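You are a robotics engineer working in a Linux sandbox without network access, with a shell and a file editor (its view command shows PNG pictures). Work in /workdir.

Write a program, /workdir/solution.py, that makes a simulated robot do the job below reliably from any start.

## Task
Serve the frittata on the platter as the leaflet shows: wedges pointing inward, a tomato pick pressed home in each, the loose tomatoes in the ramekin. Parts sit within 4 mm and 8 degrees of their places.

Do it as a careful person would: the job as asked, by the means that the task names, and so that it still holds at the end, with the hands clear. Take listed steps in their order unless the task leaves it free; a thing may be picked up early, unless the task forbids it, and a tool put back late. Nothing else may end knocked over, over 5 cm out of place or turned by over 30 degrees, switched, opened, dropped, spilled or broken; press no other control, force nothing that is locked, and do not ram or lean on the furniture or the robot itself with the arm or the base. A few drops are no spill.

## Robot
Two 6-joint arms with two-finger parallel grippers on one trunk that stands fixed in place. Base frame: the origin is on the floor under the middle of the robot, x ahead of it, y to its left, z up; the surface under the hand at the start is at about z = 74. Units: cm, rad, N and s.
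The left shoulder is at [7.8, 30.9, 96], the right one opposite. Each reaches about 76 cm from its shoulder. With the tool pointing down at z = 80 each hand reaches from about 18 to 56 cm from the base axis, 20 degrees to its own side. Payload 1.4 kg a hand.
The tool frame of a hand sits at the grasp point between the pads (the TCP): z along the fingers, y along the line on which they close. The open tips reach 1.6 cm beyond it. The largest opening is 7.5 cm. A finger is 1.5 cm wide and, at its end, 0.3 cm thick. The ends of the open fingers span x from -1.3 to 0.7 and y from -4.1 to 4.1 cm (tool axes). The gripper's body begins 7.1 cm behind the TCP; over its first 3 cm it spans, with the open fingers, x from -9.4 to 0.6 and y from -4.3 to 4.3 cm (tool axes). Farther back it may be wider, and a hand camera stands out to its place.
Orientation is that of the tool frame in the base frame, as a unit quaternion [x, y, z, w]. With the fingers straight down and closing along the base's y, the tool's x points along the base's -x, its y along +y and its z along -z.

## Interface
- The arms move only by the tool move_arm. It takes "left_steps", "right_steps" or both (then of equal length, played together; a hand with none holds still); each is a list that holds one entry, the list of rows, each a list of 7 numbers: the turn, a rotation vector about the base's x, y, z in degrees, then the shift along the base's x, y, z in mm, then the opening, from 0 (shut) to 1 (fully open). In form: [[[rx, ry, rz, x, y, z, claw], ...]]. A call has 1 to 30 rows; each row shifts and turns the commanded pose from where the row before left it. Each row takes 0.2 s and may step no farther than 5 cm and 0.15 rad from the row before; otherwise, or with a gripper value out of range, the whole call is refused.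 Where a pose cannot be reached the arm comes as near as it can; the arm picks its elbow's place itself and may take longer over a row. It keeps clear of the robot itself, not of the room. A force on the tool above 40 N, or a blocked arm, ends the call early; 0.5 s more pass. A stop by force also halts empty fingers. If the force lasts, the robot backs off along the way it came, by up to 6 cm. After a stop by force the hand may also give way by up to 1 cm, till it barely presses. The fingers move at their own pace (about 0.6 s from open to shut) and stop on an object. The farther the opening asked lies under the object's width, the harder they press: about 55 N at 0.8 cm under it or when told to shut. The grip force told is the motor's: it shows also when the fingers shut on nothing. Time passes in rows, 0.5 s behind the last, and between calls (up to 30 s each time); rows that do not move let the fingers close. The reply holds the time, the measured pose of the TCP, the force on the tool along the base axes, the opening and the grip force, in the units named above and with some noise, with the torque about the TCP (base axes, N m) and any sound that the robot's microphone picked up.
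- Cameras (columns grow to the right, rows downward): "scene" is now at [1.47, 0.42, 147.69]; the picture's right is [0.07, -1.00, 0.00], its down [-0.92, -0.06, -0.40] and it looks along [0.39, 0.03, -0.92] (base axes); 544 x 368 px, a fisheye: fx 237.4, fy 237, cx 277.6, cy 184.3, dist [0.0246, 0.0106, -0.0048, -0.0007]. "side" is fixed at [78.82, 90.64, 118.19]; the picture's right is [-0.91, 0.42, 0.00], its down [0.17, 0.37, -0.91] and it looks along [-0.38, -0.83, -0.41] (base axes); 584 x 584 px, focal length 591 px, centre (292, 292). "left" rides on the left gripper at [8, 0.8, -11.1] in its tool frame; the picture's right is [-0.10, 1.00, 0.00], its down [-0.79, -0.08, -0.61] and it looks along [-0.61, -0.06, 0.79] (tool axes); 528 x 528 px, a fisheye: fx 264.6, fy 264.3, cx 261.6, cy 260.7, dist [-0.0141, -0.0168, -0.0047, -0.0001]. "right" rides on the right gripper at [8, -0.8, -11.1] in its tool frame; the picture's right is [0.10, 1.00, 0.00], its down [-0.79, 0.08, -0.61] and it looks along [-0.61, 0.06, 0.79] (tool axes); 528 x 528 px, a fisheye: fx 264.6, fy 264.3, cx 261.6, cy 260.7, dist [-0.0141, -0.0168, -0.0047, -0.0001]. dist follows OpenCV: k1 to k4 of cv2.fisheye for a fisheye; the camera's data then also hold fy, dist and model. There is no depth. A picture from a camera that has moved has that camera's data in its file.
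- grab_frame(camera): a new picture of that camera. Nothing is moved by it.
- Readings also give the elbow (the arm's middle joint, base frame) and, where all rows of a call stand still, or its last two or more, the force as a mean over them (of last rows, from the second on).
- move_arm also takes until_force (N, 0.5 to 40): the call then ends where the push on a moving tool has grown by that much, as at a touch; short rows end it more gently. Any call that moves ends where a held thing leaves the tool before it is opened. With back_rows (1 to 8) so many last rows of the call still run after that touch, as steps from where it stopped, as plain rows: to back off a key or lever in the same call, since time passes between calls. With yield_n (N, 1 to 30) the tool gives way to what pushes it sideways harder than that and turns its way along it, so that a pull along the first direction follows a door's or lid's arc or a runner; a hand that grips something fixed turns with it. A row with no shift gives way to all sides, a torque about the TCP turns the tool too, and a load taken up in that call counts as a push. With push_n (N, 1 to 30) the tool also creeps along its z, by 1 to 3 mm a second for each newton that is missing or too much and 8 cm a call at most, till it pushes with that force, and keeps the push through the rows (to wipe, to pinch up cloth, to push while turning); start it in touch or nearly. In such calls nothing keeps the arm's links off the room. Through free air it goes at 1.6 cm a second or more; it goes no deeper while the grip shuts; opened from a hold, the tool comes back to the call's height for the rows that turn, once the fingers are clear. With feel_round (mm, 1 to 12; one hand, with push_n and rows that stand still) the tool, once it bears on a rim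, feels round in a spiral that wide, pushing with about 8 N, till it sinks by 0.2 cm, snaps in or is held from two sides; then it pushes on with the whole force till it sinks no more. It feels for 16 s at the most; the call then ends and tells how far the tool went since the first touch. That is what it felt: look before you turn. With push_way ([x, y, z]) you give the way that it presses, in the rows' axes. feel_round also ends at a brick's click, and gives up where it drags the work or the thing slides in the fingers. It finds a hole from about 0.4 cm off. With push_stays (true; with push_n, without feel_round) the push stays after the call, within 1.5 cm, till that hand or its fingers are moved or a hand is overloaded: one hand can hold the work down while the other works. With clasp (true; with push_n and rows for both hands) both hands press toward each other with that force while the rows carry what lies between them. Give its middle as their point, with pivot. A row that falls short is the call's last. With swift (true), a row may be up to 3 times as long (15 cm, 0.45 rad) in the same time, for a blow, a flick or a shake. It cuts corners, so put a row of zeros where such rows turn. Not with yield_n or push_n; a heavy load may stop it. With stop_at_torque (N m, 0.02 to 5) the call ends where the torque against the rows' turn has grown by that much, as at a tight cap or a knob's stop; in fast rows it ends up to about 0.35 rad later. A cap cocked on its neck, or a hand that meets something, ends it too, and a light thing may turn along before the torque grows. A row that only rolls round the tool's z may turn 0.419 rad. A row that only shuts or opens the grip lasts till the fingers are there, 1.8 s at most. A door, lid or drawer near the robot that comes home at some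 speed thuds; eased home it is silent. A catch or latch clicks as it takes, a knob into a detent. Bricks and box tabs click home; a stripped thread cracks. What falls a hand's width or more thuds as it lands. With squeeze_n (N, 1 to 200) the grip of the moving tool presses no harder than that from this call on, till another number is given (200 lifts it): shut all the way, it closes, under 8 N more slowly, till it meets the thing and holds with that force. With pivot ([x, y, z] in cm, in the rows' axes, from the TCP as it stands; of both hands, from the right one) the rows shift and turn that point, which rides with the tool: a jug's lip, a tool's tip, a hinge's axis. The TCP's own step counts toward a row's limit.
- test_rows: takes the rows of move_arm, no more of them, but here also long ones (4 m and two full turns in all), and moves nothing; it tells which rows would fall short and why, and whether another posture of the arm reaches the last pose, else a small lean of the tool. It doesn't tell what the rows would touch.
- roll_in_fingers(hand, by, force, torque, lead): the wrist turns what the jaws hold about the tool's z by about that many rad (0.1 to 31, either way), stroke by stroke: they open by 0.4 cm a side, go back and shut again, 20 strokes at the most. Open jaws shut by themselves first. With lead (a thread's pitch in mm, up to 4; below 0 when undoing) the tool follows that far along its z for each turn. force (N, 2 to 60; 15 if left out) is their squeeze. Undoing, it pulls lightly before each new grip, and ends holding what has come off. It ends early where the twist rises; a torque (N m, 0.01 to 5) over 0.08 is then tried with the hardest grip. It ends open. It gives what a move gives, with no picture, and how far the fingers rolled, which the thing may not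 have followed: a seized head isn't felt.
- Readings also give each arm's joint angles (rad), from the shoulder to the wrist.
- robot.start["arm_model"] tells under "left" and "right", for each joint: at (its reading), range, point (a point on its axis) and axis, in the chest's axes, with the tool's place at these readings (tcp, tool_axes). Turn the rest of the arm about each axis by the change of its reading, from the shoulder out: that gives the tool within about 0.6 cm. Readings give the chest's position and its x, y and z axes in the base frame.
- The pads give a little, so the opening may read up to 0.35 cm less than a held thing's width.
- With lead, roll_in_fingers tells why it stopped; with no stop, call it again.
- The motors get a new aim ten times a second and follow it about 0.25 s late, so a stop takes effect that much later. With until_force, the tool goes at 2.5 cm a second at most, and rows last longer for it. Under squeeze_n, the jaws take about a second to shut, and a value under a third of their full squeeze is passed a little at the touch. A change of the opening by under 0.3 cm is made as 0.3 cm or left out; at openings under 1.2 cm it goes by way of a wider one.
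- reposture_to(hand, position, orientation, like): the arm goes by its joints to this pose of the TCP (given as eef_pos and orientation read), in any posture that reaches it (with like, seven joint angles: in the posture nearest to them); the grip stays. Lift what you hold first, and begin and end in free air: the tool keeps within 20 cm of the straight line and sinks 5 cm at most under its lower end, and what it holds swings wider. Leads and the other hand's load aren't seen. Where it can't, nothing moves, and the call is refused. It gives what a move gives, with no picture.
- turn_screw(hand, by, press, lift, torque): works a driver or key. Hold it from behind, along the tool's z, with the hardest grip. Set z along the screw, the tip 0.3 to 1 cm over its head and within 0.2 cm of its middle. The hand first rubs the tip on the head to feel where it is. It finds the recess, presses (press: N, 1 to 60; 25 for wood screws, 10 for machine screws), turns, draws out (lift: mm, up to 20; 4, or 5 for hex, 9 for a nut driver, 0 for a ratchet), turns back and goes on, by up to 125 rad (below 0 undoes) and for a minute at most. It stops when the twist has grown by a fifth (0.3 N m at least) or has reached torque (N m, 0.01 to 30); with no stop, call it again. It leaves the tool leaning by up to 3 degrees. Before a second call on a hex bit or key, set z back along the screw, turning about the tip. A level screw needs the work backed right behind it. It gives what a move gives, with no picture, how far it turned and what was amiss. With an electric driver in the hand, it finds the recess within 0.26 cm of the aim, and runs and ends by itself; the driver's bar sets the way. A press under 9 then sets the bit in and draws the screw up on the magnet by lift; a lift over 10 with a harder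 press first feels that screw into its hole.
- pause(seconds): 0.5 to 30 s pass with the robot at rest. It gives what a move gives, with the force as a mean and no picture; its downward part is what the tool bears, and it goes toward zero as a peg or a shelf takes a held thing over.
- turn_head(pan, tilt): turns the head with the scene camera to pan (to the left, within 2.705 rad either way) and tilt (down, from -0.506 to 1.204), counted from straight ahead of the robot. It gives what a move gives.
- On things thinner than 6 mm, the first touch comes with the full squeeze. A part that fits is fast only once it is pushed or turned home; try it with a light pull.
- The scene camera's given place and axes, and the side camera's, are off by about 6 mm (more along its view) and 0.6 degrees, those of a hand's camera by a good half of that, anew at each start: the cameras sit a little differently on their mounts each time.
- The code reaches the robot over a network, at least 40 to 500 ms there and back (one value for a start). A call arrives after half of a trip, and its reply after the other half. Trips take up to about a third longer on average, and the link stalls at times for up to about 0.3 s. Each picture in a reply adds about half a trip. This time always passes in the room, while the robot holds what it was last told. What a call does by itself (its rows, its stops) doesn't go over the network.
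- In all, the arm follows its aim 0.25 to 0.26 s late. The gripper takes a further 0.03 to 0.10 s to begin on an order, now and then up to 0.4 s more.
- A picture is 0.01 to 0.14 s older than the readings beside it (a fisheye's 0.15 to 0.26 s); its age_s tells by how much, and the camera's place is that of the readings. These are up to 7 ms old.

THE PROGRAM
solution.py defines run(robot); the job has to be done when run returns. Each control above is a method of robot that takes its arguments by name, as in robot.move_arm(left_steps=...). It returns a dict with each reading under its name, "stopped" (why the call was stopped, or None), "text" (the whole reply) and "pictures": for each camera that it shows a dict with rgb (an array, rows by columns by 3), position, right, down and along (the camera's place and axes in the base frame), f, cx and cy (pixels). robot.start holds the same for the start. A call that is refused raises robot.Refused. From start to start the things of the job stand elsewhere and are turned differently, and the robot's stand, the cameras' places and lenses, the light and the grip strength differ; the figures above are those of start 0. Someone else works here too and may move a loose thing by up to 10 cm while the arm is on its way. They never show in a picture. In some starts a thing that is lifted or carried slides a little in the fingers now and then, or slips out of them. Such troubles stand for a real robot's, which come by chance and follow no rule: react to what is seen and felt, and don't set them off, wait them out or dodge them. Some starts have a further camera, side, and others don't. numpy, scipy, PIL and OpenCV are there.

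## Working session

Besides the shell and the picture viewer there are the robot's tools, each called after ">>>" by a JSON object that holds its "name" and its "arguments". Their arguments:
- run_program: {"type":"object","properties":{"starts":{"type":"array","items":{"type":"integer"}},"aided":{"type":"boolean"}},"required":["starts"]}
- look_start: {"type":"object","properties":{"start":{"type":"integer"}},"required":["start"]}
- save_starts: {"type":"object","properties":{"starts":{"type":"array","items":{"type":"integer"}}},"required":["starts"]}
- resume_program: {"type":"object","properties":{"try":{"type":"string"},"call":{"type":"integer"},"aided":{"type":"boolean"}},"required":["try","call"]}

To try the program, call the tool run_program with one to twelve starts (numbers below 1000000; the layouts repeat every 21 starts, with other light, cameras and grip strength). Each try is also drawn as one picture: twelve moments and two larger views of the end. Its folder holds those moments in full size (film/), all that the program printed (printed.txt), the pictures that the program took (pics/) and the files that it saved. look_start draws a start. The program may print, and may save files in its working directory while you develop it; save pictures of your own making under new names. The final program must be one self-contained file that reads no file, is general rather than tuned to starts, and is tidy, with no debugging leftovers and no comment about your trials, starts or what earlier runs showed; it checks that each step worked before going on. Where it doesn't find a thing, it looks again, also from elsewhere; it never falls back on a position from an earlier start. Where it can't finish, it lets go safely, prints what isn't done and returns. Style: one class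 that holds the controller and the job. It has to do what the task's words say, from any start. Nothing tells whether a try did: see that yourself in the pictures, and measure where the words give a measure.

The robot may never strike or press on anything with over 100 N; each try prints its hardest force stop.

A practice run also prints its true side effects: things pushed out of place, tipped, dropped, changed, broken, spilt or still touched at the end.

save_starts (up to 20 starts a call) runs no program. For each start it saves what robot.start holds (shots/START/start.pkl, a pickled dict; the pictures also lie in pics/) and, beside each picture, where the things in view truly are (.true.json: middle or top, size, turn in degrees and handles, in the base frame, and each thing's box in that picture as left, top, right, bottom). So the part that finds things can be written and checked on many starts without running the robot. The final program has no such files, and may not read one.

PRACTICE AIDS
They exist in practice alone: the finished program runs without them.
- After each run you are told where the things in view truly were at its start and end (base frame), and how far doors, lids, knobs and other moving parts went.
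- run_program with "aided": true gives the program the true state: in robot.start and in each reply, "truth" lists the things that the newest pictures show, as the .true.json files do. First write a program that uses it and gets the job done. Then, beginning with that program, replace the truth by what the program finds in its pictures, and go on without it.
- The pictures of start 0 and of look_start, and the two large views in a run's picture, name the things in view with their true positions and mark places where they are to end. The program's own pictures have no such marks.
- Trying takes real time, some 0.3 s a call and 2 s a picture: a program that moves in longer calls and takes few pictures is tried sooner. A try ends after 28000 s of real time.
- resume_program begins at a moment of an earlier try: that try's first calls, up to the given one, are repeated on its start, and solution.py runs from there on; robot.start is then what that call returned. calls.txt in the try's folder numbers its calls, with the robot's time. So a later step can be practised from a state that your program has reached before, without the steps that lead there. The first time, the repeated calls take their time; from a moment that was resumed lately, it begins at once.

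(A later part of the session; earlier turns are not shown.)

```bash
cd /workdir; cat src/c_room.py src/d_plan.py
```

```text
# ---------------------------------------------------------------- obstacles

TALL = 30.0
BODY_MIDDLE, BODY_HALF = np.array([0.0, 0.0, 80.0]), np.array([18.0, 46.5, 9.0])


def unknown_heights():
    """What is taken for granted before the survey: the room above the middle of the table is free."""
    return np.where((MAP[..., 0] > 72) | (MAP[..., 1] < -43.5), TALL, 8.0)


def strangeness(view, things):
    """For each pixel, from 0 to 1: how unlike wood its colour is, and the same with dark patches counted in."""
    yellow, red, light = np.moveaxis(view.colour - view.arm.table, -1, 0)
    coloured = np.max([-yellow / 0.14, -red / 0.07, (yellow - np.maximum(red, 0)) / 0.2, red / 0.35], 0)
    dark = cv2.morphologyEx(light, cv2.MORPH_BLACKHAT, np.ones((35, 35))) / 0.4
    known = np.zeros(light.shape, np.uint8)
    for part, frame in parts_of(things):
        cv2.fillPoly(known, [np.int32(project(view, apply(frame, outline(part, apply(inverse(frame), pos(view.eye)))[0])))], 1)
    return np.clip(2 * np.dstack([coloured, np.maximum(coloured, dark)]) - 1.3, 0, 1) * (1 - cv2.dilate(known, np.ones((5, 5))))[..., None]


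def map_heights(views, things):
    """The height of whatever else stands on the table: up to where many views see bare wood through it."""
    heights, left = np.zeros(MAP.shape[:2] + (2,)), np.ones(MAP.shape[:2], bool)
    for part, frame in parts_of(things):
        spots = (apply(frame, part.points) - MAP[0, 0])[:, 1::-1] / CELL
        left &= cv2.fillConvexPoly(np.zeros(left.shape), cv2.convexHull(np.int32(spots.round())), 1) == 0
    left = np.dstack([ndimage.binary_erosion(left, iterations=2, border_value=1)] * 2)
    blockers = parts_of(thing for thing in things if thing.kind in ("ramekin", "wedge"))
    images = [strangeness(view, things) for view in views]
    for level in np.r_[0.8:8:0.8, 9:TALL:2]:
        cells = left[..., 1].copy()
        points, covered, total, weights = MAP[cells] + level * UP, 0, 0, 1e-4
        for view, image in zip(views, images):
            pixels, seen = in_sight(view, points, blockers)
            weight = (seen / norm(points - pos(view.eye)))[:, None]
            total, weights = total + weight * sample(image, pixels), weights + weight
            covered += in_sight(view, points)[1][:, None]
        left[cells] &= np.where(covered > 1, total > 0.6 * weights, unknown_heights()[cells][:, None] > level)
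        left = ndimage.binary_opening(left, np.ones((2, 2, 1)))
        heights[left] = level + (0.8 if level < 8 else 2)
    # The robot's own body shows behind the map's near edge. What is merely dark and flat is a shadow.
    heights[:10] = heights[10]
    return np.where(heights[..., 1] > 3.5, heights[..., 1], heights[..., 0])


def distance_field(heights):
    """The distance to the nearest obstacle, up to 7 cm, in layers above the table."""
    flat = np.array([cv2.distanceTransform((heights <= z).astype(np.uint8), cv2.DIST_L2, 5) for z in np.arange(0, TALL, CELL)])
    flat = np.clip((flat - 1) * CELL, -CELL, 7)
    field = flat.copy()
    for i in range(1, int(7 / CELL)):
        field[i:] = np.minimum(field[i:], np.hypot(flat[:-i], (i - 0.5) * CELL))
    return np.moveaxis(field, 0, -1)


def room_around(scene, points, radii=0.0):
    """The distance from points or spheres to the mapped obstacles, the robot's body, the things and the table.

    The table's top is known best of all, so it counts as a little farther off than it is.
    """
    flat = points.reshape(-1, 3)
    room = ndimage.map_coordinates(scene.field, ((flat - MAP[0, 0]) / CELL).T, order=1, mode="nearest")
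    room = np.minimum(room, (np.abs(flat - BODY_MIDDLE) - BODY_HALF).max(1) - 1.5)
    low = np.flatnonzero(flat[:, 2] < TABLE + 13)
    for thing in scene.things:
        span = max(norm(part.middle) + part.size for part in thing.parts) + 4
        near = low[norm(flat[low] - pos(thing.pose)) < span]
        room[near] = np.minimum(room[near], distance_to(thing, flat[near]))
    return np.minimum(room.reshape(points.shape[:-1]) - radii, np.maximum(2 * (points[..., 2] - radii - TABLE) + 0.1, -1))


def clearance(scene, arm, q, gap, load=None):
    """For each posture, the least room around the hand, the links and the points of a load, given in the tool's frame.

    The other arm counts as parked.
    """
    tools, (links, radii) = tool_pose(arm, q), link_spheres(arm, q)
    points, radii = [hand_points(tools, gap), links], np.r_[HAND[:, 3], radii]
    if load is not None:
        points, radii = points + [apply(tools, load)], np.r_[radii, np.zeros(len(load))]
    return np.minimum(room_around(scene, np.concatenate(points, -2), radii).min(-1), apart(arm_spheres(arm, q), arm.rival) - 6.5)


def apart(spheres, other_spheres):
    (mine, my_radii), (theirs, their_radii) = spheres, other_spheres
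    return (norm(mine[..., :, None, :] - theirs[..., None, :, :]) - my_radii[:, None] - their_radii).min((-1, -2))


# ---------------------------------------------------------------- planning

HOVER = 4.5
TILTS = deg(np.r_[-45:30:7.5, 30:48:4, 49:60:2])
FLIPS = np.array([0, np.pi])
RIM_GAP = 2.0
CORNERS = 3.85


def strain(arm, q):
    """What speaks against postures for coming near a joint's stop or the end of the reach; infinite beyond it.

    A plan that is made with an empty hand keeps some room for how the grasp turns out.
    """
    room = joint_room(arm, q) + 0.05 * bool(arm.load)
    return np.where(room < 0, np.inf, 12 * np.maximum(0.25 - room, 0) ** 2 + 5 * np.maximum(0.8 - q[..., 2], 0) ** 2)


def crowding(room):
    return np.where(room < 0.05, np.inf, 6 * np.maximum(0.8 - room, 0) ** 2)


def raised(arm, tool, height):
    """The pose from which the hand comes down to this one. A wedge comes tip first, past the ramekin's flaring rim."""
    if not arm.load:
        return backed(tool, height)
    return shifted(tool, height * (UP + 0.3 * (arm.load.kind == "wedge") * rot(tool) @ arm.held[:3, 0]))


def entry_strain(arm, tools):
    above = strain(arm, joint_angles(arm, backed(tools, HOVER)))
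    return strain(arm, joint_angles(arm, tools)) + 0.3 * (np.minimum(above, 10) if arm.load else above)


def entry_room(scene, arm, tools, gaps):
    """The least room around the hand on its way down to these poses; the fingertips alone rule out most of them."""
    gaps = gaps + np.zeros(len(tools))
    room = room_around(scene, hand_points(tools, gaps, HAND[HAND[:, 2] > 0])).min(-1)
    for height in 0, 1, 2.5:
        k = room > -0.1
        room[k] = np.minimum(room[k], clearance(scene, arm, joint_angles(arm, backed(tools[k], height)), gaps[k]) + 0.15 * height)
    return room


def without(scene, *things):
    return Record(things=but(scene.things, *things), field=scene.field, lane=scene.lane)


def cheapest(costs, surcharge):
    """The index and the total of the best choice, where the surcharge is too slow to be reckoned for all."""
    order = np.argsort(costs)[:np.isfinite(costs).sum()]
    best, least = None, np.inf
    for first in range(0, len(order), 200):
        chunk = order[first:first + 200]
        if costs[chunk[0]] >= least - 0.05:
            break
        totals = costs[chunk] + surcharge(chunk)
        if totals.min() < least:
            best, least = chunk[totals.argmin()], totals.min()
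    return best, least


def on_its_side(thing):
    return thing.kind == "wedge" and abs(thing.pose[2, 2]) < 0.6


def tip_angle(held):
    """How far a held pick's tip points from the fingers' way toward the camera."""
    return np.arctan2(-held[..., 0, 2], -held[..., 2, 2])


def pinches_slice(held):
    """Whether fingers that close on a pick's tomato would meet the slice under it first."""
    x, y, z = np.moveaxis(apply(held, ring(1.33, -1.28, 24)), -1, 0)
    front, back = (np.interp(-z, -FINGER[:, 0], FINGER[:, i]) for i in (1, 2))
    return ((np.abs(y) > 1.1) & (z < 1.7) & (x < front + 0.1) & (x > back - 0.1)).any(-1)


def grasps(thing):
    """Poses of the tool that take hold of a thing, its width there, the openings to come with, and what speaks against each."""
    at, banks, shallow = pos(thing.pose), deg(np.arange(-32, 33, 8)), 0
    if thing.kind == "ramekin":
        around, spare, flip, skew, bank, tilt = grid(deg(np.arange(0, 360, 15)), [2.2], FLIPS, deg([-30, -15, 0, 15, 30]), 2 * banks[2:-2], TILTS)
        seats = pose(about(2, around) @ about(0, deg(-15)), at + 3.8 * polar(around + np.pi / 2) + 2.2 * UP)
        widths, costs = 0.4, (skew / 0.3) ** 2 + (bank / 0.25) ** 2
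    elif on_its_side(thing):
        spare, flip, skew, bank, tilt = grid([1.9], FLIPS, deg([-12, 0, 12]), banks[1:-1], TILTS)
        seats = pose(about(2, heading(thing.pose[:3, 2]) + np.pi / 2), apply(thing.pose, [2.1, 0.7 * np.sign(thing.pose[2, 1]), 0]))
        widths, costs = 2.5, (skew / 0.25) ** 2 + (bank / 0.22) ** 2
    elif thing.kind == "wedge":
        # A wedge is safest between its two corners. Its tapered sides may slide out; there the fingers bear with
        # that edge of theirs which is nearest to the wide end.
        along, rise, spare, flip, skew, bank, tilt = grid([0.6, 1.4, 2.3, CORNERS], [0, 0.4], [1.4, 2.3], FLIPS, deg([-10, 0, 10]), banks[1:-1], TILTS)
        edges = apply(placed(tool_rotation(flip, 0 * bank, tilt), PAD, (rise - 0.1)[:, None] * UP), FINGER_EDGES)
        high, low = (np.where(edges[..., 2] < level, edges[..., 0], -9).max(1) for level in (1.1, 0.1))
        bearing = np.where(along < CORNERS, high, np.mean(edges[..., 0], 1, where=edges[..., 2] < 1.1))
        seats = thing.pose @ pose(np.eye(3), np.c_[along - bearing, 0 * along, rise - 0.1])
        widths = 2.85 + 0.56 * along
        costs = (skew / 0.2) ** 2 + (bank / 0.22) ** 2 + rise + (along < CORNERS) * (2 + (along - 1.4) ** 2 + 2 * (high - low) ** 2)
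    elif thing.kind == "tomato":
        rise, shallow, spare, flip, skew, bank, tilt = grid([0, 0.2, 0.35], [0, 1], [0.8, 1.6], FLIPS, deg(np.arange(-90, 90, 10)), banks, TILTS)
        seats, widths, costs = pose(np.eye(3), at + rise[:, None] * UP), 2.3, (bank / 0.4) ** 2 + (rise / 0.25) ** 2
    else:
        # A pick is taken by its tomato or else by its slice. On the thin stick the fingers would land with their full squeeze.
        spot, rise, spare, flip, skew, bank, tilt = grid(range(4), [0, 0.25], [0.9, 1.7], FLIPS, deg(np.arange(-40, 41, 10)), banks, TILTS)
        along, shallow, widths, costs = np.array([[0, 0, 2.3, 0], [0.3, 0, 2.3, 0.3], [0.2, 1, 2.3, 4], [-0.6, 0, 2.62, 2]])[spot].T
        skew *= 1 + thing.pose[2, 2] ** 2
        seats = pose(about(2, heading(thing.pose[:3, 2])), at + np.outer(along, thing.pose[:3, 2]) + rise[:, None] * UP)
        costs = costs + (bank / 0.4) ** 2
    tools = seats @ placed(tool_rotation(flip + skew, bank, tilt), PAD + np.outer(shallow, FINGERTIP - PAD), np.zeros(3))
    if thing.kind == "pick":
        lift = np.maximum(TABLE + 0.03 - hand_points(tools, widths + spare, HAND[HAND[:, 2] > 1.5])[..., 2].min(1), 0)
        tools, rise = shifted(tools, np.outer(lift, UP)), rise + lift
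        held = inverse(tools) @ thing.pose
        costs += (held[:, 1, 2] / 0.25) ** 2 + np.where(rise < 0.55, (rise / 0.25) ** 2, np.inf) + 2 * (along >= 0) * pinches_slice(held)
    return Record(tools=tools, widths=widths + 0 * spare, gaps=widths + spare, costs=costs + 3 * shallow + 0.5 * (tilt - 0.25) ** 2)


def has_shifted(thing, before):
    """Whether a thing lies so differently that a grasp does not fit any more; a pick's lean does not matter."""
    tilt = 5 * (thing.kind != "pick")
    return norm(twist_to(before, thing.pose) * [tilt, tilt, 5, 1, 1, 1]) > 1.2


def plan_grasp(scene, arm, thing, places=None, limit=np.inf):
    """The best grasp from which the thing can go to one of the places; with none given, a pick is to be pivoted."""
    options = grasps(thing)
    costs = options.costs + entry_strain(arm, options.tools)
    able = costs < limit
    tools, gaps, costs = options.tools[able], options.gaps[able], costs[able]
    holds, ends = inverse(thing.pose) @ tools, tools.copy()
    if places:
        onward = np.full(len(tools), np.inf)
        for frame, cost in zip(places.frames, places.costs):
            totals = cost + strain(arm, joint_angles(arm, frame @ holds))
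            ends[totals < onward], onward = frame @ holds[totals < onward], np.minimum(onward, totals)
        costs = costs + onward
    elif thing.kind == "pick":
        held = inverse(holds)
        costs[(tip_angle(held) < deg(40)) | (np.abs(held[:, 1, 2]) > 0.3) | (norm(pos(held) - PAD) > 0.45)] = np.inf

    def surcharge(k):
        extra = crowding(entry_room(scene, arm, tools[k], gaps[k]))
        if places and places.firm:
            free = np.isfinite(extra)
            extra[free] += crowding(entry_room(without(scene, thing), arm, ends[k[free]], gaps[k[free]]) + 0.1)
        return extra

    best, cost = cheapest(np.where(costs < limit, costs, np.inf), surcharge)
    return None if cost >= limit else Record(arm=arm, thing=thing, tool=tools[best], gap=gaps[best], width=options.widths[able][best], cost=cost)


def choice(frames, costs=0.0, firm=True):
    """Places to which a thing may go; if they are not firm, there are more of their kind."""
    return Record(frames=frames, costs=costs + np.zeros(len(frames)), firm=firm)


def plan_release(scene, arm, places):
    """The best of the places for what the hand holds, and how wide to open there."""
    place, spare = grid(np.arange(len(places.frames)), [1.8, 1.2, 0.7])
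    tools = places.frames[place] @ inverse(arm.held)
    costs = places.costs[place] + entry_strain(arm, tools) + 0.5 * (1.8 - spare) ** 2
    costs += 0.7 * np.abs(joint_angles(arm, shifted(tools, HOVER * UP)) - arm.reading).max(1)
    best, cost = cheapest(costs, lambda k: crowding(entry_room(scene, arm, tools[k], arm.gap + spare[k]) + 0.1))
    return None if best is None else Record(frame=places.frames[place[best]], gap=arm.gap + spare[best], cost=cost)


def on_platter(platter, angle, radius, height):
    return platter.pose @ pose(about(2, angle), radius * polar(angle) + height * UP)


def slots(platter):
    return on_platter(platter, (np.arange(6) + 0.5) * SECTOR, WEDGE_PLACE, FLOOR + 1.3)


def nearest_slot(platter, wedge):
    return min(slots(platter), key=lambda slot: norm(pos(slot) - pos(wedge.pose)))


def ramekin_places(platter):
    return choice(on_platter(platter, deg(np.arange(0.0, 360, 10)), 0, FLOOR))


def tomato_places(arm, platter, ramekin, tomatoes):
    """Places in the ramekin beside the tomatoes there: the leaflet's square, from the far side, and as low as can be."""
    angle, drop = grid(deg(np.arange(0, 360, 15)), [0.1, 0.5, 0.9, 1.3, 1.8])
    spots = pos(ramekin.pose) + 1.75 * polar(angle + heading(platter.pose[:3, 0])) + (1.58 + drop[:, None]) * UP
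    costs = 0.6 * drop ** 2 + 2 * np.sin(2 * angle) ** 2 - 0.15 * (norm(spots[:, :2] - arm.base[:2]) - norm(pos(ramekin.pose)[:2] - arm.base[:2]))
    for tomato in tomatoes:
        away = spots - pos(tomato.pose)
        costs += np.where(norm(away) < 2.4, np.inf, 4 * np.maximum(2.5 - norm(away[:, :2]), 0) ** 2)
    spot, yaw, bank, tilt = grid(np.flatnonzero(np.isfinite(costs)), deg(np.arange(-60, 61, 20)), deg([-15, 0, 15]), deg(np.arange(10, 46, 7)))
    rotations = tool_rotation(heading(pos(ramekin.pose) - arm.base) + yaw, bank, tilt)
    return choice(pose(rotations @ rot(arm.held), spots[spot]), costs[spot] + bank ** 2)


def levelled(thing):
    """The rotation nearest to the thing's in which it lies at rest."""
    axis = thing.pose[:3, 2]
    if thing.kind == "pick":
        return turn_between(axis, polar(heading(axis)) - 0.08 * UP) @ rot(thing.pose)
    if on_its_side(thing):
        faces = SHAPES["wedge"][0].planes[:, :3] @ rot(thing.pose).T
        return turn_between(faces[faces[:, 2].argmin()], -UP) @ rot(thing.pose)
    return turn_between(axis, UP * np.sign(axis[2])) @ rot(thing.pose)


def topples(thing):
    """Whether a thing that is let go in this pose falls over."""
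    return thing.kind in ("wedge", "pick") and norm(twist_to(thing.pose, pose(levelled(thing), pos(thing.pose)))) > deg(16)


def ways_to_lie(thing):
    """The rotations in which a thing may be laid down, and what speaks against each.

    A wedge on its side is best leant so far that it falls flat, once the face with its hole is known.
    """
    level = levelled(thing)
    if on_its_side(thing) and thing.hole_seen:
        leant = turn(np.outer(deg([62, 54]), np.cross(level[:, 2], UP))) @ level
        return np.array([*leant, level, rot(thing.pose)]), np.array([0, 1, 8, 14])
    return np.array([level, rot(thing.pose)]), np.array([0, 8])


def spare_places(scene, arm, user, thing, count=3):
    """Free places on the table where an arm can lay a thing so that it is handy for the arm that is to use it."""
    x, y = grid(np.arange(25, 68, 2.0), np.arange(-50, 53, 2.0))
    spots, scene, size = np.c_[x, y, TABLE + 0 * x], without(scene, thing), norm(corners(thing)).max()
    low, high = (room_around(scene, spots[:, None] + np.vstack([ring(0, z, 1), ring(size / 2, z, 8), ring(size, z, 16)])).min(1) for z in (0.6, 2.5))
    costs = np.where(low < 0.9, 400, 0.5 * (5.1 - high) ** 2) + 0.02 * norm(spots - pos(thing.pose)) + 2 * (x < 26)
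    for base, weight in (arm.base, 0.3), (user.base, 1.5):
        costs += weight * (np.maximum(np.abs(norm(spots[:, :2] - base[:2]) - 38) - 4, 0) / 4) ** 2
    costs += np.interp(norm(spots[:, None] - scene.lane).min(1) - RIM - size, [1.6, 2, 3.5, 5.5], [200, 4, 1, 0])
    best = np.argsort(costs)[:min(4 * count, max((costs < 400).sum(), 1)):4]
    ways, drawbacks = ways_to_lie(thing)
    spot, yaw, way = grid(best, deg(np.arange(0, 360, 15)), range(len(ways)))
    rotations = about(2, yaw) @ ways[way]
    frames = pose(rotations, spots[spot] + (0.03 - (rotations[:, 2] @ corners(thing).T).min(1))[:, None] * UP)
    # A wedge that lies crosswise can be taken from either end; a pick is best taken from beyond its tip.
    outward = heading(spots[spot] - user.base)
    off = {"wedge": wrap(heading(rotations[:, :, 0]) + np.pi / 2 - outward, np.pi),
           "pick": wrap(heading(rotations[:, :, 2]) - outward)}.get(thing.kind, 0)
    return choice(frames, costs[spot] - costs[best[0]] + 2 * off ** 2 + drawbacks[way], firm=False)


# How a long thing is swung: its long axis, the spot on it that is pushed, the point that it swings about,
# how far beside the spot the fingertips come down, and at which heights from it.
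SHOVES = {"wedge": (0, -2.6, 2.7, 2.6, (0, 0.6)), "pick": (2, -3.1, 5.6, 0.85, (-0.4,))}


def plan_shove(scene, arm, thing):
    """A push with the shut fingertips that swings the tip of a wedge or a pick round to where it can be taken."""
    axis, spot, hinge, beside, rises = SHOVES[thing.kind]
    level = placed(about(2, heading(thing.pose[:3, axis])), [spot, 0, 0], pos(thing.pose) + spot * thing.pose[:3, axis])
    yaw, bank, tilt = grid(heading(pos(thing.pose) - arm.base) + deg(np.arange(-90, 91, 15)), deg([-30, -15, 0, 15, 30]), TILTS)
    plans = []
    for side, sweep, rise in itertools.product((1, -1), (1.5, 3), rises):
        start, end = apply(level, [[spot, beside * side, rise], [spot, -sweep * side, rise]])
        swing = placed(about(2, side * np.arctan((sweep + 1) / (hinge - spot))), [hinge, 0, 0], [hinge, 0, 0])
        after = level @ swing @ inverse(level) @ thing.pose
        starts, ends = (placed(tool_rotation(yaw, bank, tilt), FINGERTIP, point) for point in (start, end))
        off = wrap(heading(after[:3, axis]) - heading(pos(after) - arm.base), np.pi)
        costs = entry_strain(arm, starts) + entry_strain(arm, ends) + bank ** 2 + 0.5 * tilt ** 2 + 2 * off ** 2
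        costs += 0.3 * (norm(pos(after) - arm.base) - norm(pos(thing.pose) - arm.base))
        costs += 3 * max(1.5 - room_around(without(scene, thing), apply(after, corners(thing)).clip([0, -99, TABLE + 2])).min(), 0)
        best, cost = cheapest(costs, lambda k: crowding(entry_room(scene, arm, starts[k], 0.0))
                              + crowding(entry_room(without(scene, thing), arm, ends[k], 0.0)))
        if best is not None:
            plans.append(Record(thing=thing, start=starts[best], end=ends[best], after=after, cost=cost))
    return min(plans, key=lambda plan: plan.cost, default=None)


def workplace(scene, arms, platter):
    """A place for the platter at which both arms reach all over it."""
    spots = np.stack(grid(np.arange(41.5, 50, 0.5), platter.pose[1, 3] + np.arange(-3, 3.1, 0.5), [TABLE]), -1)
    fixed = without(scene, platter, *(thing for thing in scene.things if thing.kind not in FIXTURES))
    room = room_around(fixed, spots[:, None] + ring(RIM, 1, 48)).min(1)
    costs = 8 * np.maximum(2 - room, 0) ** 2 + 0.02 * sum(norm(spots - arm.base) ** 2 for arm in arms)
    return spots[costs.argmin()]


def plan_slide(scene, arm, platter, way):
    """The best pinch on the rim with which a hand can draw the platter along a way, or else push it."""
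    behind, off, flip, lean, tilt = grid(FLIPS, deg(np.arange(-12, 13, 3)), FLIPS, deg([0, 10, 20, 30]), deg(np.arange(-40, 41, 10)))
    around = heading(way) + behind + off
    seats = pose(about(2, around - np.pi / 2) @ about(0, -lean), pos(platter.pose) + 14.12 * polar(around) + 1.03 * UP)
    tools = seats @ placed(tool_rotation(flip, 0 * flip, tilt), FINGERTIP, np.zeros(3))
    costs = entry_strain(arm, tools) + entry_strain(arm, shifted(tools, way)) + 3 * (lean - 0.45) ** 2 + tilt ** 2 + 20 * off ** 2 + behind
    around_it = without(scene, platter, *(thing for thing in scene.things if rides(platter, thing)))
    best, cost = cheapest(costs, lambda k: crowding(0.15 + np.minimum(entry_room(scene, arm, tools[k], RIM_GAP),
                                                                      entry_room(around_it, arm, shifted(tools[k], way), RIM_GAP))))
    return None if best is None else Record(arm=arm, tool=tools[best], cost=cost)


PEG = np.array([0.1, 0.0, 0.7])
PEG_RADIUS = 3.1
# A pick is turned in the fingers until its tip leans by this much from their way.
TIP_ANGLE = deg(41)


def peg_poses(tool, held, rotation, angles, backs=0.0):
    """Poses of the helping hand whose shut fingertips lie across the stick of a held pick at these angles, or so far short of it."""
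    angles, backs = np.broadcast_arrays(np.atleast_1d(angles), backs)
    offsets = PEG_RADIUS * np.stack([np.sin(angles), np.full(len(angles), -held[1, 2]), np.cos(angles)], -1)
    return placed(rotation, PEG + np.outer(backs, UP), apply(tool, pos(held) + offsets))


def plan_pivot(scene, arm, helper):
    """Where the two hands meet to turn a pick: the holding hand's pose and the helping hand's rotation."""
    spots = np.stack(grid(np.arange(34, 45, 2), np.arange(-16, 1, 2), TABLE + np.arange(10, 20)), -1)
    yaw = heading(spots - helper.base)
    tools = placed(tool_rotation(yaw + np.pi / 2, 0 * yaw, deg(10) + 0 * yaw), PAD, spots)
    rotations = about(2, yaw) @ about(1, deg(-65)) @ about(2, -np.pi / 2) @ DOWNWARD
    pegs = joint_angles(helper, np.array([peg_poses(tool, arm.held, rotation, deg([150, 90, 30])) for tool, rotation in zip(tools, rotations)]))
    q = joint_angles(arm, tools)
    costs = strain(arm, q) + strain(helper, pegs).max(1) + 0.15 * spots[:, 2] + 0.004 * norm(spots[:, :2] - [41, -6]) ** 2
    swept = PAD + np.vstack([ring(4, 0, 12)[:, [0, 2, 1]]])
    best, _ = cheapest(costs, lambda k: crowding(np.minimum(clearance(scene, arm, q[k], arm.gap, swept),
                                                            clearance(scene, helper, pegs[k], 0.0).min(1)) - 1.5))
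    if best is None:
        raise RuntimeError("no room to turn the pick")
    return tools[best], rotations[best]


def pick_places(wedge, held):
    """Poses of a held pick that stands pressed home in a wedge."""
    upright = turn_between(held[:3, 2], UP) @ rot(held)
    return choice(pose(about(2, deg(np.arange(0, 360, 6))) @ upright, apply(wedge.pose, PICK_SEAT)))


def off_midline(thing, held):
    """How far the middle of a held thing, where the pads touch it, lies to one side of the tool's axis."""
    axis = {"wedge": held[:3, 0], "pick": held[:3, 2]}.get(thing.kind, np.zeros(3))
    return held[1, 3] + axis[1] * (axis @ (PAD - pos(held)))


def centred(arm, thing, held):
    """The pose of a thing in the hand, kept near the middle between the fingers, where good pictures have shown that to be."""
    aside = off_midline(thing, held) - np.median(arm.midlines)
    return held if thing.kind == "ramekin" else shifted(held, [0, np.clip(aside, -0.08, 0.08) - aside, 0])


def load_points(arm):
    """The corners of what the hand holds, in the tool's frame."""
    if arm.load:
        return apply(arm.held, np.vstack([part.points[::1 + len(part.points) // 20] for part in arm.load.parts]))
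    return None


def detours(arm, start, goal):
    """Lists of postures that end at the goal: the direct way first, then higher ones and ones nearer to the robot."""
    def lifted(q, up, back):
        return joint_angles(arm, shifted(tool_pose(arm, q), up * UP - back * polar(q[0])))

    yield [goal]
    for up, back in ((3, 0), (6, 0), (6, 6), (12, 4), (16, 14)):
        yield [lifted((start + goal) / 2, up, back), goal]
        yield [lifted(start, up, back), lifted(goal, up, back), goal]
        yield [lifted(start, up, back), lifted((start + goal) / 2, up + 3, back + 8), lifted(goal, up, back), goal]


def postures(start, stations):
    return np.vstack([np.linspace(a, b, int(3 + np.abs(b - a).max() / 0.03)) for a, b in zip([start, *stations], stations)])


def plan_way(scene, arm, start, goal, gap):
    """Postures that lead to the goal clear of everything: the first of the usual ways that does, or the best one bent at random."""
    load, random = load_points(arm), np.random.default_rng()
    needed = min(1.5, clearance(scene, arm, np.array([start, goal]), gap, load).min() - 0.15)
    room = min(-0.15, joint_room(arm, np.array([start, goal])).min() - 0.02)

    def lack(stations):
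        path = postures(start, stations)
        return np.maximum(needed - clearance(scene, arm, path, gap, load), 0) + 10 * np.maximum(room - joint_room(arm, path), 0)

    ways = []
    for stations in detours(arm, start, goal):
        ways.append((lack(stations).sum(), stations))
        if ways[-1][0] == 0:
            return stations
    least, best = min((way for way in ways if len(way[1]) == 4), key=lambda way: way[0])
    for _ in range(400):
        bend = random.normal(0, random.choice([0.05, 0.15]), (4, 6)) * random.integers(0, 2, (4, 1)) * [[1], [1], [1], [0]]
        least, best = min((least, best), (lack(best + bend).sum(), best + bend), key=lambda way: way[0])
        if least == 0:
            break
    if lack(best).max() > max(needed - 0.7, 0.1):
        raise RuntimeError("no free way for the %s arm" % arm.name)
    return best


def viewpoint(scene, arm, point, earlier=(), wanted=UP, distances=(6, 10)):
    """A posture from which the hand's camera looks at a point, from another side than the earlier views did."""
    yaw, bank, tilt, aside, ahead = grid(heading(point - arm.base) + deg(np.arange(-100, 101, 20)), deg([-30, -15, 0, 15, 30]),
                                         deg(np.arange(-30, 46, 15)), [2.5, 7], distances)
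    tools = placed(tool_rotation(yaw, bank, tilt), np.c_[aside, 0 * aside, ahead], point)
    q, sights = joint_angles(arm, tools), unit(pos(tools @ arm.seat) - point)
    costs = 4 * (1 - sights @ wanted) + 0.3 * np.abs(q - arm.reading).max(1) + 0.05 * ahead + strain(arm, q)
    costs[pos(tools)[:, 2] - point[2] < 0.6 * distances[0]] = np.inf
    for view in earlier:
        costs += 3 * np.exp(-(norm(sights - unit(pos(view.eye) - point)) / 0.45) ** 2)
    best, _ = cheapest(costs, lambda k: crowding(clearance(scene, arm, q[k], FULL_GAP, load_points(arm)) - 1.2))
    if best is None:
        raise RuntimeError("no place to look from")
    return q[best]


def in_place(things, platter, thing, tolerance):
    """Whether a thing is where the leaflet shows it."""
    served = [other for other in things if other.home]
    if thing.kind == "tomato":
        spots = [apply(inverse(other.pose), pos(thing.pose)) for other in served if other.kind == "ramekin"]
        return any(norm(spot[:2]) < 2.8 and spot[2] < 2.6 for spot in spots)
    if thing.kind == "pick":
        return False
    # The ramekin is centred by its ring as soon as it stands on the floor.
    places, tolerance = (slots(platter), tolerance) if thing.kind == "wedge" else (ramekin_places(platter).frames, 0.45)
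    errors = np.array([twist_to(place, thing.pose) for place in places])
    return bool(((norm(errors[:, 3:5]) < tolerance) & (np.abs(errors[:, 5]) < 0.4) & (norm(errors[:, :3]) < deg(6))).any())


def rides(platter, thing):
    return thing is not platter and norm(apply(inverse(platter.pose) @ thing.pose, corners(thing))[:, :2]).max() < RIM


def rim_gap(thing, places):
    """How near the platter's rim comes to a thing if the platter is at these places."""
    return norm((apply(thing.pose, corners(thing))[:, None] - places)[..., :2]).min() - RIM


def in_the_way(thing, lane):
    return rim_gap(thing, lane[-1]) < 1.2 or rim_gap(thing, lane) < min(rim_gap(thing, lane[0]) - 1, 0.5)
```

```bash
cd /workdir; cat src/e_motion.py src/f_look.py
```

```text
# ---------------------------------------------------------------- the controller and the job

HOME = {"left": pose(DOWNWARD, [28, 37, 97]), "right": pose(DOWNWARD, [28, -33, 97])}
# Postures of the survey: the TCP's place, then yaw, bank and tilt in degrees.
SURVEY = {
    "right": [(33, -33, 100, 15, -10, 35), (40, -9, 90, 15, 40, 45), (44, 2, 89, -25, -5, 40), (33, -22, 88, -40, 0, 0),
              (57, -27, 89, 0, -10, 30), (59, -31, 89, 5, -5, 20), (55, -11, 88, 75, 10, 40), (33, 1, 89, 70, -10, 15),
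              (48, -33, 91, 70, -10, -25), (48, -22, 87, 110, 0, -20), (33, -34, 88, 50, -10, -15)],
    "left": [(37, 46, 92, 10, 5, 10), (42, 8, 88, 0, -15, 45), (42, 9, 89, 65, 0, -20), (38, 18, 87, 40, 0, -25),
             (57, 20, 90, -20, -35, 30), (54, 40, 98, 0, -5, 25), (49, 42, 93, -25, -20, 30), (30, 46, 92, 0, -30, 35),
             (41, 22, 89, -75, 40, 45), (54, 40, 90, -80, 15, -25), (48, -1, 95, -90, 20, 10)],
}
ORDER = ("ramekin", "tomato", "wedge", "pick")
PATIENCE = 14
MOST_STEPS = 120
GENTLY, SNUGLY, FIRMLY, NO_LIMIT = 3, 14, 21, 200
# An order to close farther than this counts as one to shut, with the full squeeze.
LEAST_GAP = 0.17


def survey_poses(arm):
    return [pose(tool_rotation(*deg(row[3:])), row[:3]) for row in SURVEY[arm.name]]


class FrittataServer:
    """Drives both arms and does the job. A step that goes wrong raises RuntimeError and is tried anew."""

    def __init__(self, robot):
        self.robot, self.reply = robot, robot.start
        self.left, self.right = self.arms = [read_arm(robot.start, hand) for hand in HANDS]
        for arm in self.arms:
            arm.command = read_angles(arm, self.read_pose(arm))
            arm.seat = inverse(self.read_pose(arm)) @ camera_pose(robot.start["pictures"][arm.name])
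            arm.rival = arm_spheres(self.other(arm), joint_angles(self.other(arm), HOME[self.other(arm).name]))
            arm.midlines = [0.0]
            arm.way, arm.claw, arm.load, arm.held, arm.grip = np.zeros(6), 1.0, None, None, 0.0
            arm.lag, arm.lag_doubt = np.r_[LAG_MEAN.ravel(), np.zeros(6)], np.diag(np.r_[LAG_SPREAD ** 2, np.diag(OFFSET_DOUBT)])
        self.take(robot.start)
        self.scene = Record(things=[], field=distance_field(unknown_heights()), lane=None)
        self.platter, self.lost = None, []
        self.troubled, self.checked, self.failures, self.searches = False, False, Counter(), Counter()

    # ------------------------------------------------------------ readings and commands

    def read_pose(self, arm):
        return pose(Rotation.from_quat(self.reply[arm.name + "_orientation"]).as_matrix(), self.reply[arm.name + "_eef_pos"])

    def take(self, reply):
        self.reply = reply
        for arm in self.arms:
            arm.reading = read_angles(arm, self.read_pose(arm))
            arm.gap, arm.squeeze = reply[arm.name + "_finger_gap"], reply[arm.name + "_gripper_force"]

    def other(self, arm):
        return self.right if arm is self.left else self.left

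    def send(self, arms, commands, **options):
        """Plays a list of commanded joint angles for each arm; tells whether all of it ran."""
        paths = [np.clip([arm.command, *path], np.maximum(arm.low, [-9, -9, 0.05, -9, -9, -9]) + 0.005,
                         arm.high - 0.005) for arm, path in zip(arms, commands)]
        coarse, times = [tool_pose(arm, path) for arm, path in zip(arms, paths)], [0]
        for i in range(len(paths[0]) - 1):
            twists = np.array([twist_to(poses[i], poses[i + 1]) for poses in coarse])
            count = int(max(norm(twists[:, :3]).max() / 0.125, norm(twists[:, 3:]).max() / 4)) + 1
            times += list(i + np.arange(1, count + 1) / count)
        paths = [np.stack([np.interp(times, np.arange(len(path)), joint) for joint in path.T], -1) for path in paths]
        for first in range(0, len(times) - 1, 30):
            rows = {}
            for arm, path in zip(arms, paths):
                poses = tool_pose(arm, np.vstack([arm.command, path[first + 1:first + 31]]))
                rows[arm.name + "_steps"] = [[np.r_[np.degrees(step[:3]), 10 * step[3:], arm.claw].tolist()
                                              for step in map(twist_to, poses, poses[1:])]]
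            self.take(self.robot.move_arm(**rows, **options))
            short = re.search(r"out of reach.*?row (\d+)", self.reply["text"])
            for arm, path in zip(arms, paths):
                arm.command = path[first:first + 31][int(short[1]) if short else -1]
                arm.lag_doubt[24:, 24:] += OFFSET_DOUBT * bool(short)
            if self.reply["stopped"]:
                self.take_stop()
            if self.reply["stopped"] or short:
                return False
        return True

    def take_stop(self):
        """After a stop the robot counts its rows from where the hands are."""
        for arm in self.arms:
            arm.command, arm.lag[24:] = arm.reading, 0
            arm.lag_doubt[24:], arm.lag_doubt[:, 24:] = 0, 0
            arm.lag_doubt[24:, 24:] = OFFSET_DOUBT
            if arm.load and "(%s hand): the held thing left" % arm.name in self.reply["stopped"]:
                self.lose_load(arm)

    def follow(self, arms, paths, touching=False, **options):
        """Leads the arms through true joint angles, with commands that allow for their flaws and their friction.

        At the end the joints are eased, or else the next jolt would make them slip on.
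        """
        commands, ways = [], []
        for arm, path in zip(arms, paths):
            at, way, steps = true_angles(arm), np.zeros(6), []
            for goal in path:
                moving = (np.abs(goal - at) > 0.002) | (way * (goal - at) > 0)
                way, at = np.where(moving, np.sign(goal - at), way), np.where(moving, goal, at)
                reading, flank = at, np.where(way, way, arm.way)
                for _ in range(2):
                    reading = reading + at - true_angles(arm, reading, flank)
                steps.append(command_for(arm, reading, np.where(way, way, REST_DRIVE * flank)))
            commands.append(steps + steps[-1:] * 3 + [command_for(arm, reading, REST_DRIVE * flank)])
            ways.append(way)
        arrived = self.send(arms, commands, **options)
        for arm, way, steps in zip(arms, ways, commands):
            arm.way = np.where(way, way, arm.way)
            if arrived and not touching and way.any():
                self.learn_lag(arm, steps[-2], way)
        if not arrived:
            raise RuntimeError(self.reply["stopped"] or "a pose was out of reach")

    @staticmethod
    def learn_lag(arm, command, way):
        """A Kalman step on how far the joints that moved trail their command."""
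        terms = lag_terms(arm, arm.reading, way)[way != 0]
        surprise = (command - arm.reading)[way != 0] * 1e3 - terms @ arm.lag
        arm.lag_doubt[24:, 24:] += np.diag([0.02] * 3 + [0.3] * 3)
        spread = terms @ arm.lag_doubt @ terms.T + 6 * np.eye(len(terms))
        if surprise @ np.linalg.solve(spread, surprise) > 60:
            # In a small step the hand has met something; in a large one the commanded pose is not what it was taken for.
            if not way.all():
                return
            arm.lag_doubt[24:, 24:] += np.diag([20] * 3 + [50] * 3) ** 2
            spread = terms @ arm.lag_doubt @ terms.T + 6 * np.eye(len(terms))
        gain = arm.lag_doubt @ terms.T @ np.linalg.inv(spread)
        arm.lag += gain @ surprise
        arm.lag_doubt -= gain @ terms @ arm.lag_doubt

    def fingers(self, arm, gap, squeeze=NO_LIMIT):
        arm.claw = min(gap / FULL_GAP, 1.0)
        for _ in range(1 if gap else 2):
            self.send([arm], [[arm.command]], squeeze_n=squeeze)

    def close_on(self, arm, width):
        """Closes the fingers by position until they press lightly; tells whether they did so near this width.

        A mere limit on the squeeze can be passed at the touch, by enough to dent food.
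        """
        margin, aim = 0.2 + 0.2 * width, width - 0.03
        while True:
            # The fingers go by whole millimetres, and by three more if that leaves them short of the order.
            self.fingers(arm, max(arm.gap - round(arm.gap - aim, 1) + 0.02, LEAST_GAP))
            aim = min(aim, arm.gap) - max(0.04 * width, 0.09)
            if arm.squeeze > 1.1 or aim < width - margin:
                return arm.squeeze > 1.1 and abs(arm.gap - width) < margin
            # Their least step would squash a tomato, so they take a new run for the next millimetre.
            self.fingers(arm, arm.gap + 0.5)

    def relax(self, arms):
        """Takes the push out of arms that were sent farther than they got."""
        self.send(arms, [[command_for(arm, arm.reading, REST_DRIVE * arm.way)] * 2 for arm in arms])

    # ------------------------------------------------------------ moves

    def swing(self, arm, *stations):
        """Goes through postures by the joints. What a picture told of the hand's own place holds only nearby."""
        if np.abs(stations[-1] - arm.reading).max() > 0.4:
            arm.slack = np.zeros(6)
        path, pace = [true_angles(arm)], 0.06 if arm.load else 0.09
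        for station in stations:
            start = path[-1]
            path += [start + t * (station - start) for t in eased(int(4 + np.abs(station - start).max() / pace))]
        self.follow([arm], [path[1:]])

    def line(self, arm, goal, pace=1.2, **options):
        """Leads the tool straight to a pose."""
        start = true_pose(arm)
        twist = twist_to(start, goal)
        count = int(max(6, 2 + norm(twist[3:]) / pace, 2 + norm(twist[:3]) / 0.06))
        self.follow([arm], [joint_angles(arm, np.array([nudged(start, t * twist) for t in eased(count)]))], **options)

    def settle(self, arm, goal, tolerance=0.12, point=PAD, tries=4, **options):
        """Brings a point of the tool to where it is in this pose, with less heed to its height."""
        for _ in range(tries):
            q = true_angles(arm)
            lack = norm((apply(goal, point) - apply(tool_pose(arm, q), point)) * [1, 1, 0.5])
            step = trim(arm, q, goal, point)
            if lack < tolerance or not step.any():
                return
            if lack > 0.6:
                self.line(arm, goal, **options)
            else:
                self.follow([arm], [q + np.outer(eased(6), step)], **options)

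    def descend(self, arm, goal, height=1.6):
        self.settle(arm, backed(goal, height), 0.2, tries=2)
        self.settle(arm, goal)

    def rise(self, arm):
        self.line(arm, raised(arm, true_pose(arm), HOVER), touching=True)

    def hover(self, arm, goal):
        self.travel(arm, joint_angles(arm, raised(arm, goal, HOVER)))

    def travel(self, arm, goal, meeting=False):
        """Goes to a posture by a way that keeps clear of everything; the other arm makes way."""
        start, other = true_angles(arm), self.other(arm)
        stations = plan_way(self.scene, arm, start, goal, arm.gap if arm.load else arm.claw * FULL_GAP)
        between = apart(arm_spheres(arm, postures(start, stations)), arm_spheres(other, true_angles(other)))
        if not meeting and (between.min() < min(7, between[0] - 0.5) or between[-1] < 10):
            self.park(other)
        self.swing(arm, *stations)

    def park(self, arm):
        if norm(pos(true_pose(arm)) - pos(HOME[arm.name])) > 3:
            self.travel(arm, joint_angles(arm, HOME[arm.name]), meeting=True)

    # ------------------------------------------------------------ looking

    def all(self, *kinds, home=None):
        return [thing for thing in self.scene.things if thing.kind in kinds and home in (None, thing.home)]

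    def look(self, arm):
        view = make_view(self.robot.grab_frame(camera=arm.name)["pictures"][arm.name], arm, self.other(arm))
        arm.reading = view.reading
        return view

    def survey(self):
        """Looks over the whole table, finds the things, maps all else and calibrates the arms."""
        views, things = [], self.scene.things
        for arm in self.arms:
            if things:
                self.park(arm)
            self.swing(arm, joint_angles(arm, HOME[arm.name]))
        for shift in (0, 3, -3)[:1 if things else 3]:
            for arm in self.arms:
                for tool in survey_poses(arm):
                    self.swing(arm, joint_angles(arm, shifted(tool, [-abs(shift), shift, abs(shift)])))
                    views.append(self.look(arm))
                self.swing(arm, joint_angles(arm, HOME[arm.name]))
                arm.table = table_colour([view for view in views if view.arm is arm])
            things[:] = still_there(views, things)
            make_out(views, things, self.arms)
            if not any(missing(things, kind) for kind in COUNTS):
                break
        for arm in self.arms:
            arm.flaw_mean, arm.flaw_hold = arm.flaws, 1e6 * np.diag(FLAW_SPREAD ** -2)
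        if not self.all("platter"):
            raise RuntimeError("the platter was not found")
        self.platter, self.lost = self.all("platter")[0], []
        align_ribs(views, self.platter, but(things, self.platter))
        self.scene.field = distance_field(map_heights(views, things))
        return views

    def lose(self, thing):
        self.scene.things = but(self.scene.things, thing)
        self.lost.append(thing)

    def lose_load(self, arm):
        arm.load.pose = true_pose(arm) @ arm.held
        self.lost.append(arm.load)
        arm.load = None

    def seek(self, thing):
        """Looks for a lost thing around its last place, and then over the whole table."""
        point, views = np.r_[thing.pose[:2, 3], TABLE + 1], []
        arm = min(self.arms, key=lambda arm: norm(point - arm.base))
        area = (norm(MAP - point) < 25) & (self.scene.field[..., 0] > 0)
        for count in range(5 if thing.kind != "platter" else 0):
            self.travel(arm, viewpoint(self.scene, arm, point, views, distances=(8, 12) if count < 3 else (14, 18)))
            views.append(self.look(arm))
            if count in (2, 4):
                for found in find_things(views, self.scene.things, area):
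                    found.tries = thing.tries
                    self.scene.things.append(found)
                if not missing(self.scene.things, thing.kind):
                    return
        self.survey()

    def move_platter(self, frame):
        for thing in [thing for thing in self.scene.things if rides(self.platter, thing)]:
            thing.pose = frame @ inverse(self.platter.pose) @ thing.pose
        self.platter.pose = frame

    def observe(self, arm, focus=(), loose=(), reach=30, felt=False):
        """Takes a picture where the hand is, and fits what it holds, the things in focus and the hand's own place to it."""
        view = self.look(arm)
        if arm.load:
            arm.load.pose = view.tool @ arm.held
        self.refit([view], focus, loose, [arm.load] if arm.load else [], reach, felt)
        arm.slack = view.slack
        if arm.load:
            self.refit_load(arm, view)
        return view

    def refit_load(self, arm, view):
        """Fits what the hand holds anew, since it may have slid in the fingers."""
        load = arm.load
        load.pose = view.tool @ arm.held
        pin_depth(tie(load, 0.08, 0.08, 0.15, 0.15), view)
        if load.kind == "pick":
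            # Its outline tells too little of its lean toward the camera.
            load.hold[:3, :3] += np.outer(view.tool[:3, 1], view.tool[:3, 1]) / 0.004 ** 2
        adjust([view], [load], (6, 3, 1.5), self.scene.things, reach=16)
        share = load.shown / len(outline(load.parts[0], UP * 99)[0])
        if share > 0.4 and load.match > 0.6:
            arm.held = inverse(view.tool) @ load.pose
            if share > 0.52 and load.kind != "ramekin":
                arm.midlines.append(off_midline(load, arm.held))
        arm.held = centred(arm, load, arm.held)
        load.pose = view.tool @ arm.held

    def refit(self, views, focus=(), loose=(), others=(), reach=30, felt=False):
        """Fits the things in focus anew, of which the loose ones may be a little off; those around them are landmarks.

        A thing in focus that is not found counts as lost, unless the fingers have just felt it.
        """
        things, leeway = self.scene.things, 0.03 * len(views) ** 2
        near = [thing for thing in things if among(thing, focus) or any(
            norm(pos(thing.pose) - pos(view.tool)) < 14 + 1.5 * thing.parts[0].size for view in views)]
        before = [thing.pose for thing in near]

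        def tied(thing):
            hold_still(thing, among(thing, loose), leeway)
            pinned = felt and among(thing, focus) and thing.kind == "wedge" and not pierced(thing)
            return pin_depth(thing, views[0]) if pinned else thing

        for thing in loose:
            adjust(views, [tied(thing)], (5, 2.5), [*others, *but(things, thing)], reach)
        adjust(views, [tied(thing) for thing in near], (4, 2, 1.2), [*others, *but(things, *near)],
               arms=[arm for arm in self.arms if any(view.arm is arm for view in views)])
        kept = focus if len(views) > 1 else loose
        if among(self.platter, kept):
            align_ribs(views, self.platter, [*others, *but(things, self.platter)])
        after, gone = [thing.pose for thing in near], [thing for thing in focus if vanished(thing, things) and not felt]
        for thing, frame in zip(near, before):
            thing.pose = frame
        for thing in gone:
            if reach < 30 or not among(thing, loose):
                return self.refit(views, focus, [*but(loose, thing), thing], others)
            self.lose(thing)
            raise RuntimeError("the %s is not where it was" % thing.kind)
        for thing, frame in sorted(zip(near, after), key=lambda pair: pair[0] is not self.platter):
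            if among(thing, kept) and among(thing, focus) and clearly_seen(thing):
                if thing is self.platter:
                    self.move_platter(frame)
                thing.pose = frame

    def inspect(self, arm, thing, count=2):
        """Looks down on a thing from several sides and fits it anew; on the platter also all that is served there."""
        views = []
        for _ in range(count):
            self.travel(arm, viewpoint(self.scene, arm, pos(thing.pose), views))
            views.append(self.look(arm))
        served = [self.platter, *self.all("ramekin", "wedge", home=True)]
        self.refit(views, [thing, *served] if rim_gap(thing, pos(self.platter.pose)) < 0 else [thing], [thing])
        if thing.kind == "wedge" and thing.match < 0.78:
            # Its tip may have come to rest on something.
            tipped = thing.pose @ placed(about(1, deg([22, 10])), HEEL, HEEL)
            rival = fitted(views, "wedge", tipped, but(self.scene.things, thing))
            if rival.match > thing.match + 0.1:
                thing.pose, thing.match = rival.pose, rival.match
        if not clearly_seen(thing):
            self.lose(thing)
            raise RuntimeError("the %s is not seen clearly" % thing.kind)
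        thing.inspected = True

    def sight_pick(self, arm):
        """Fits the pick in a hand to the pictures of both hands, at whatever angle it is."""
        views, rivals = [self.look(arm), self.look(self.other(arm))], []
        for angle in tip_angle(arm.held), *deg([25, 45, 65, 90, 115]):
            remount(views)
            pick = make_thing("pick", views[0].tool @ pose(about(1, angle - tip_angle(arm.held)) @ rot(arm.held), pos(arm.held)))
            adjust(views, [tie(pick, 0.3, 0.3, 0.3, 0.3)], (5, 3, 1.5, 1.2), reach=10, arms=self.arms)
            rivals.append(Record(score=pick.shown * pick.match, held=inverse(views[0].tool) @ pick.pose, slack=views[1].slack))
        best = max(rivals, key=lambda rival: rival.score)
        if best.score < 20:
            raise RuntimeError("the pick is not seen in the hand")
        arm.held, self.other(arm).slack = best.held, best.slack
```

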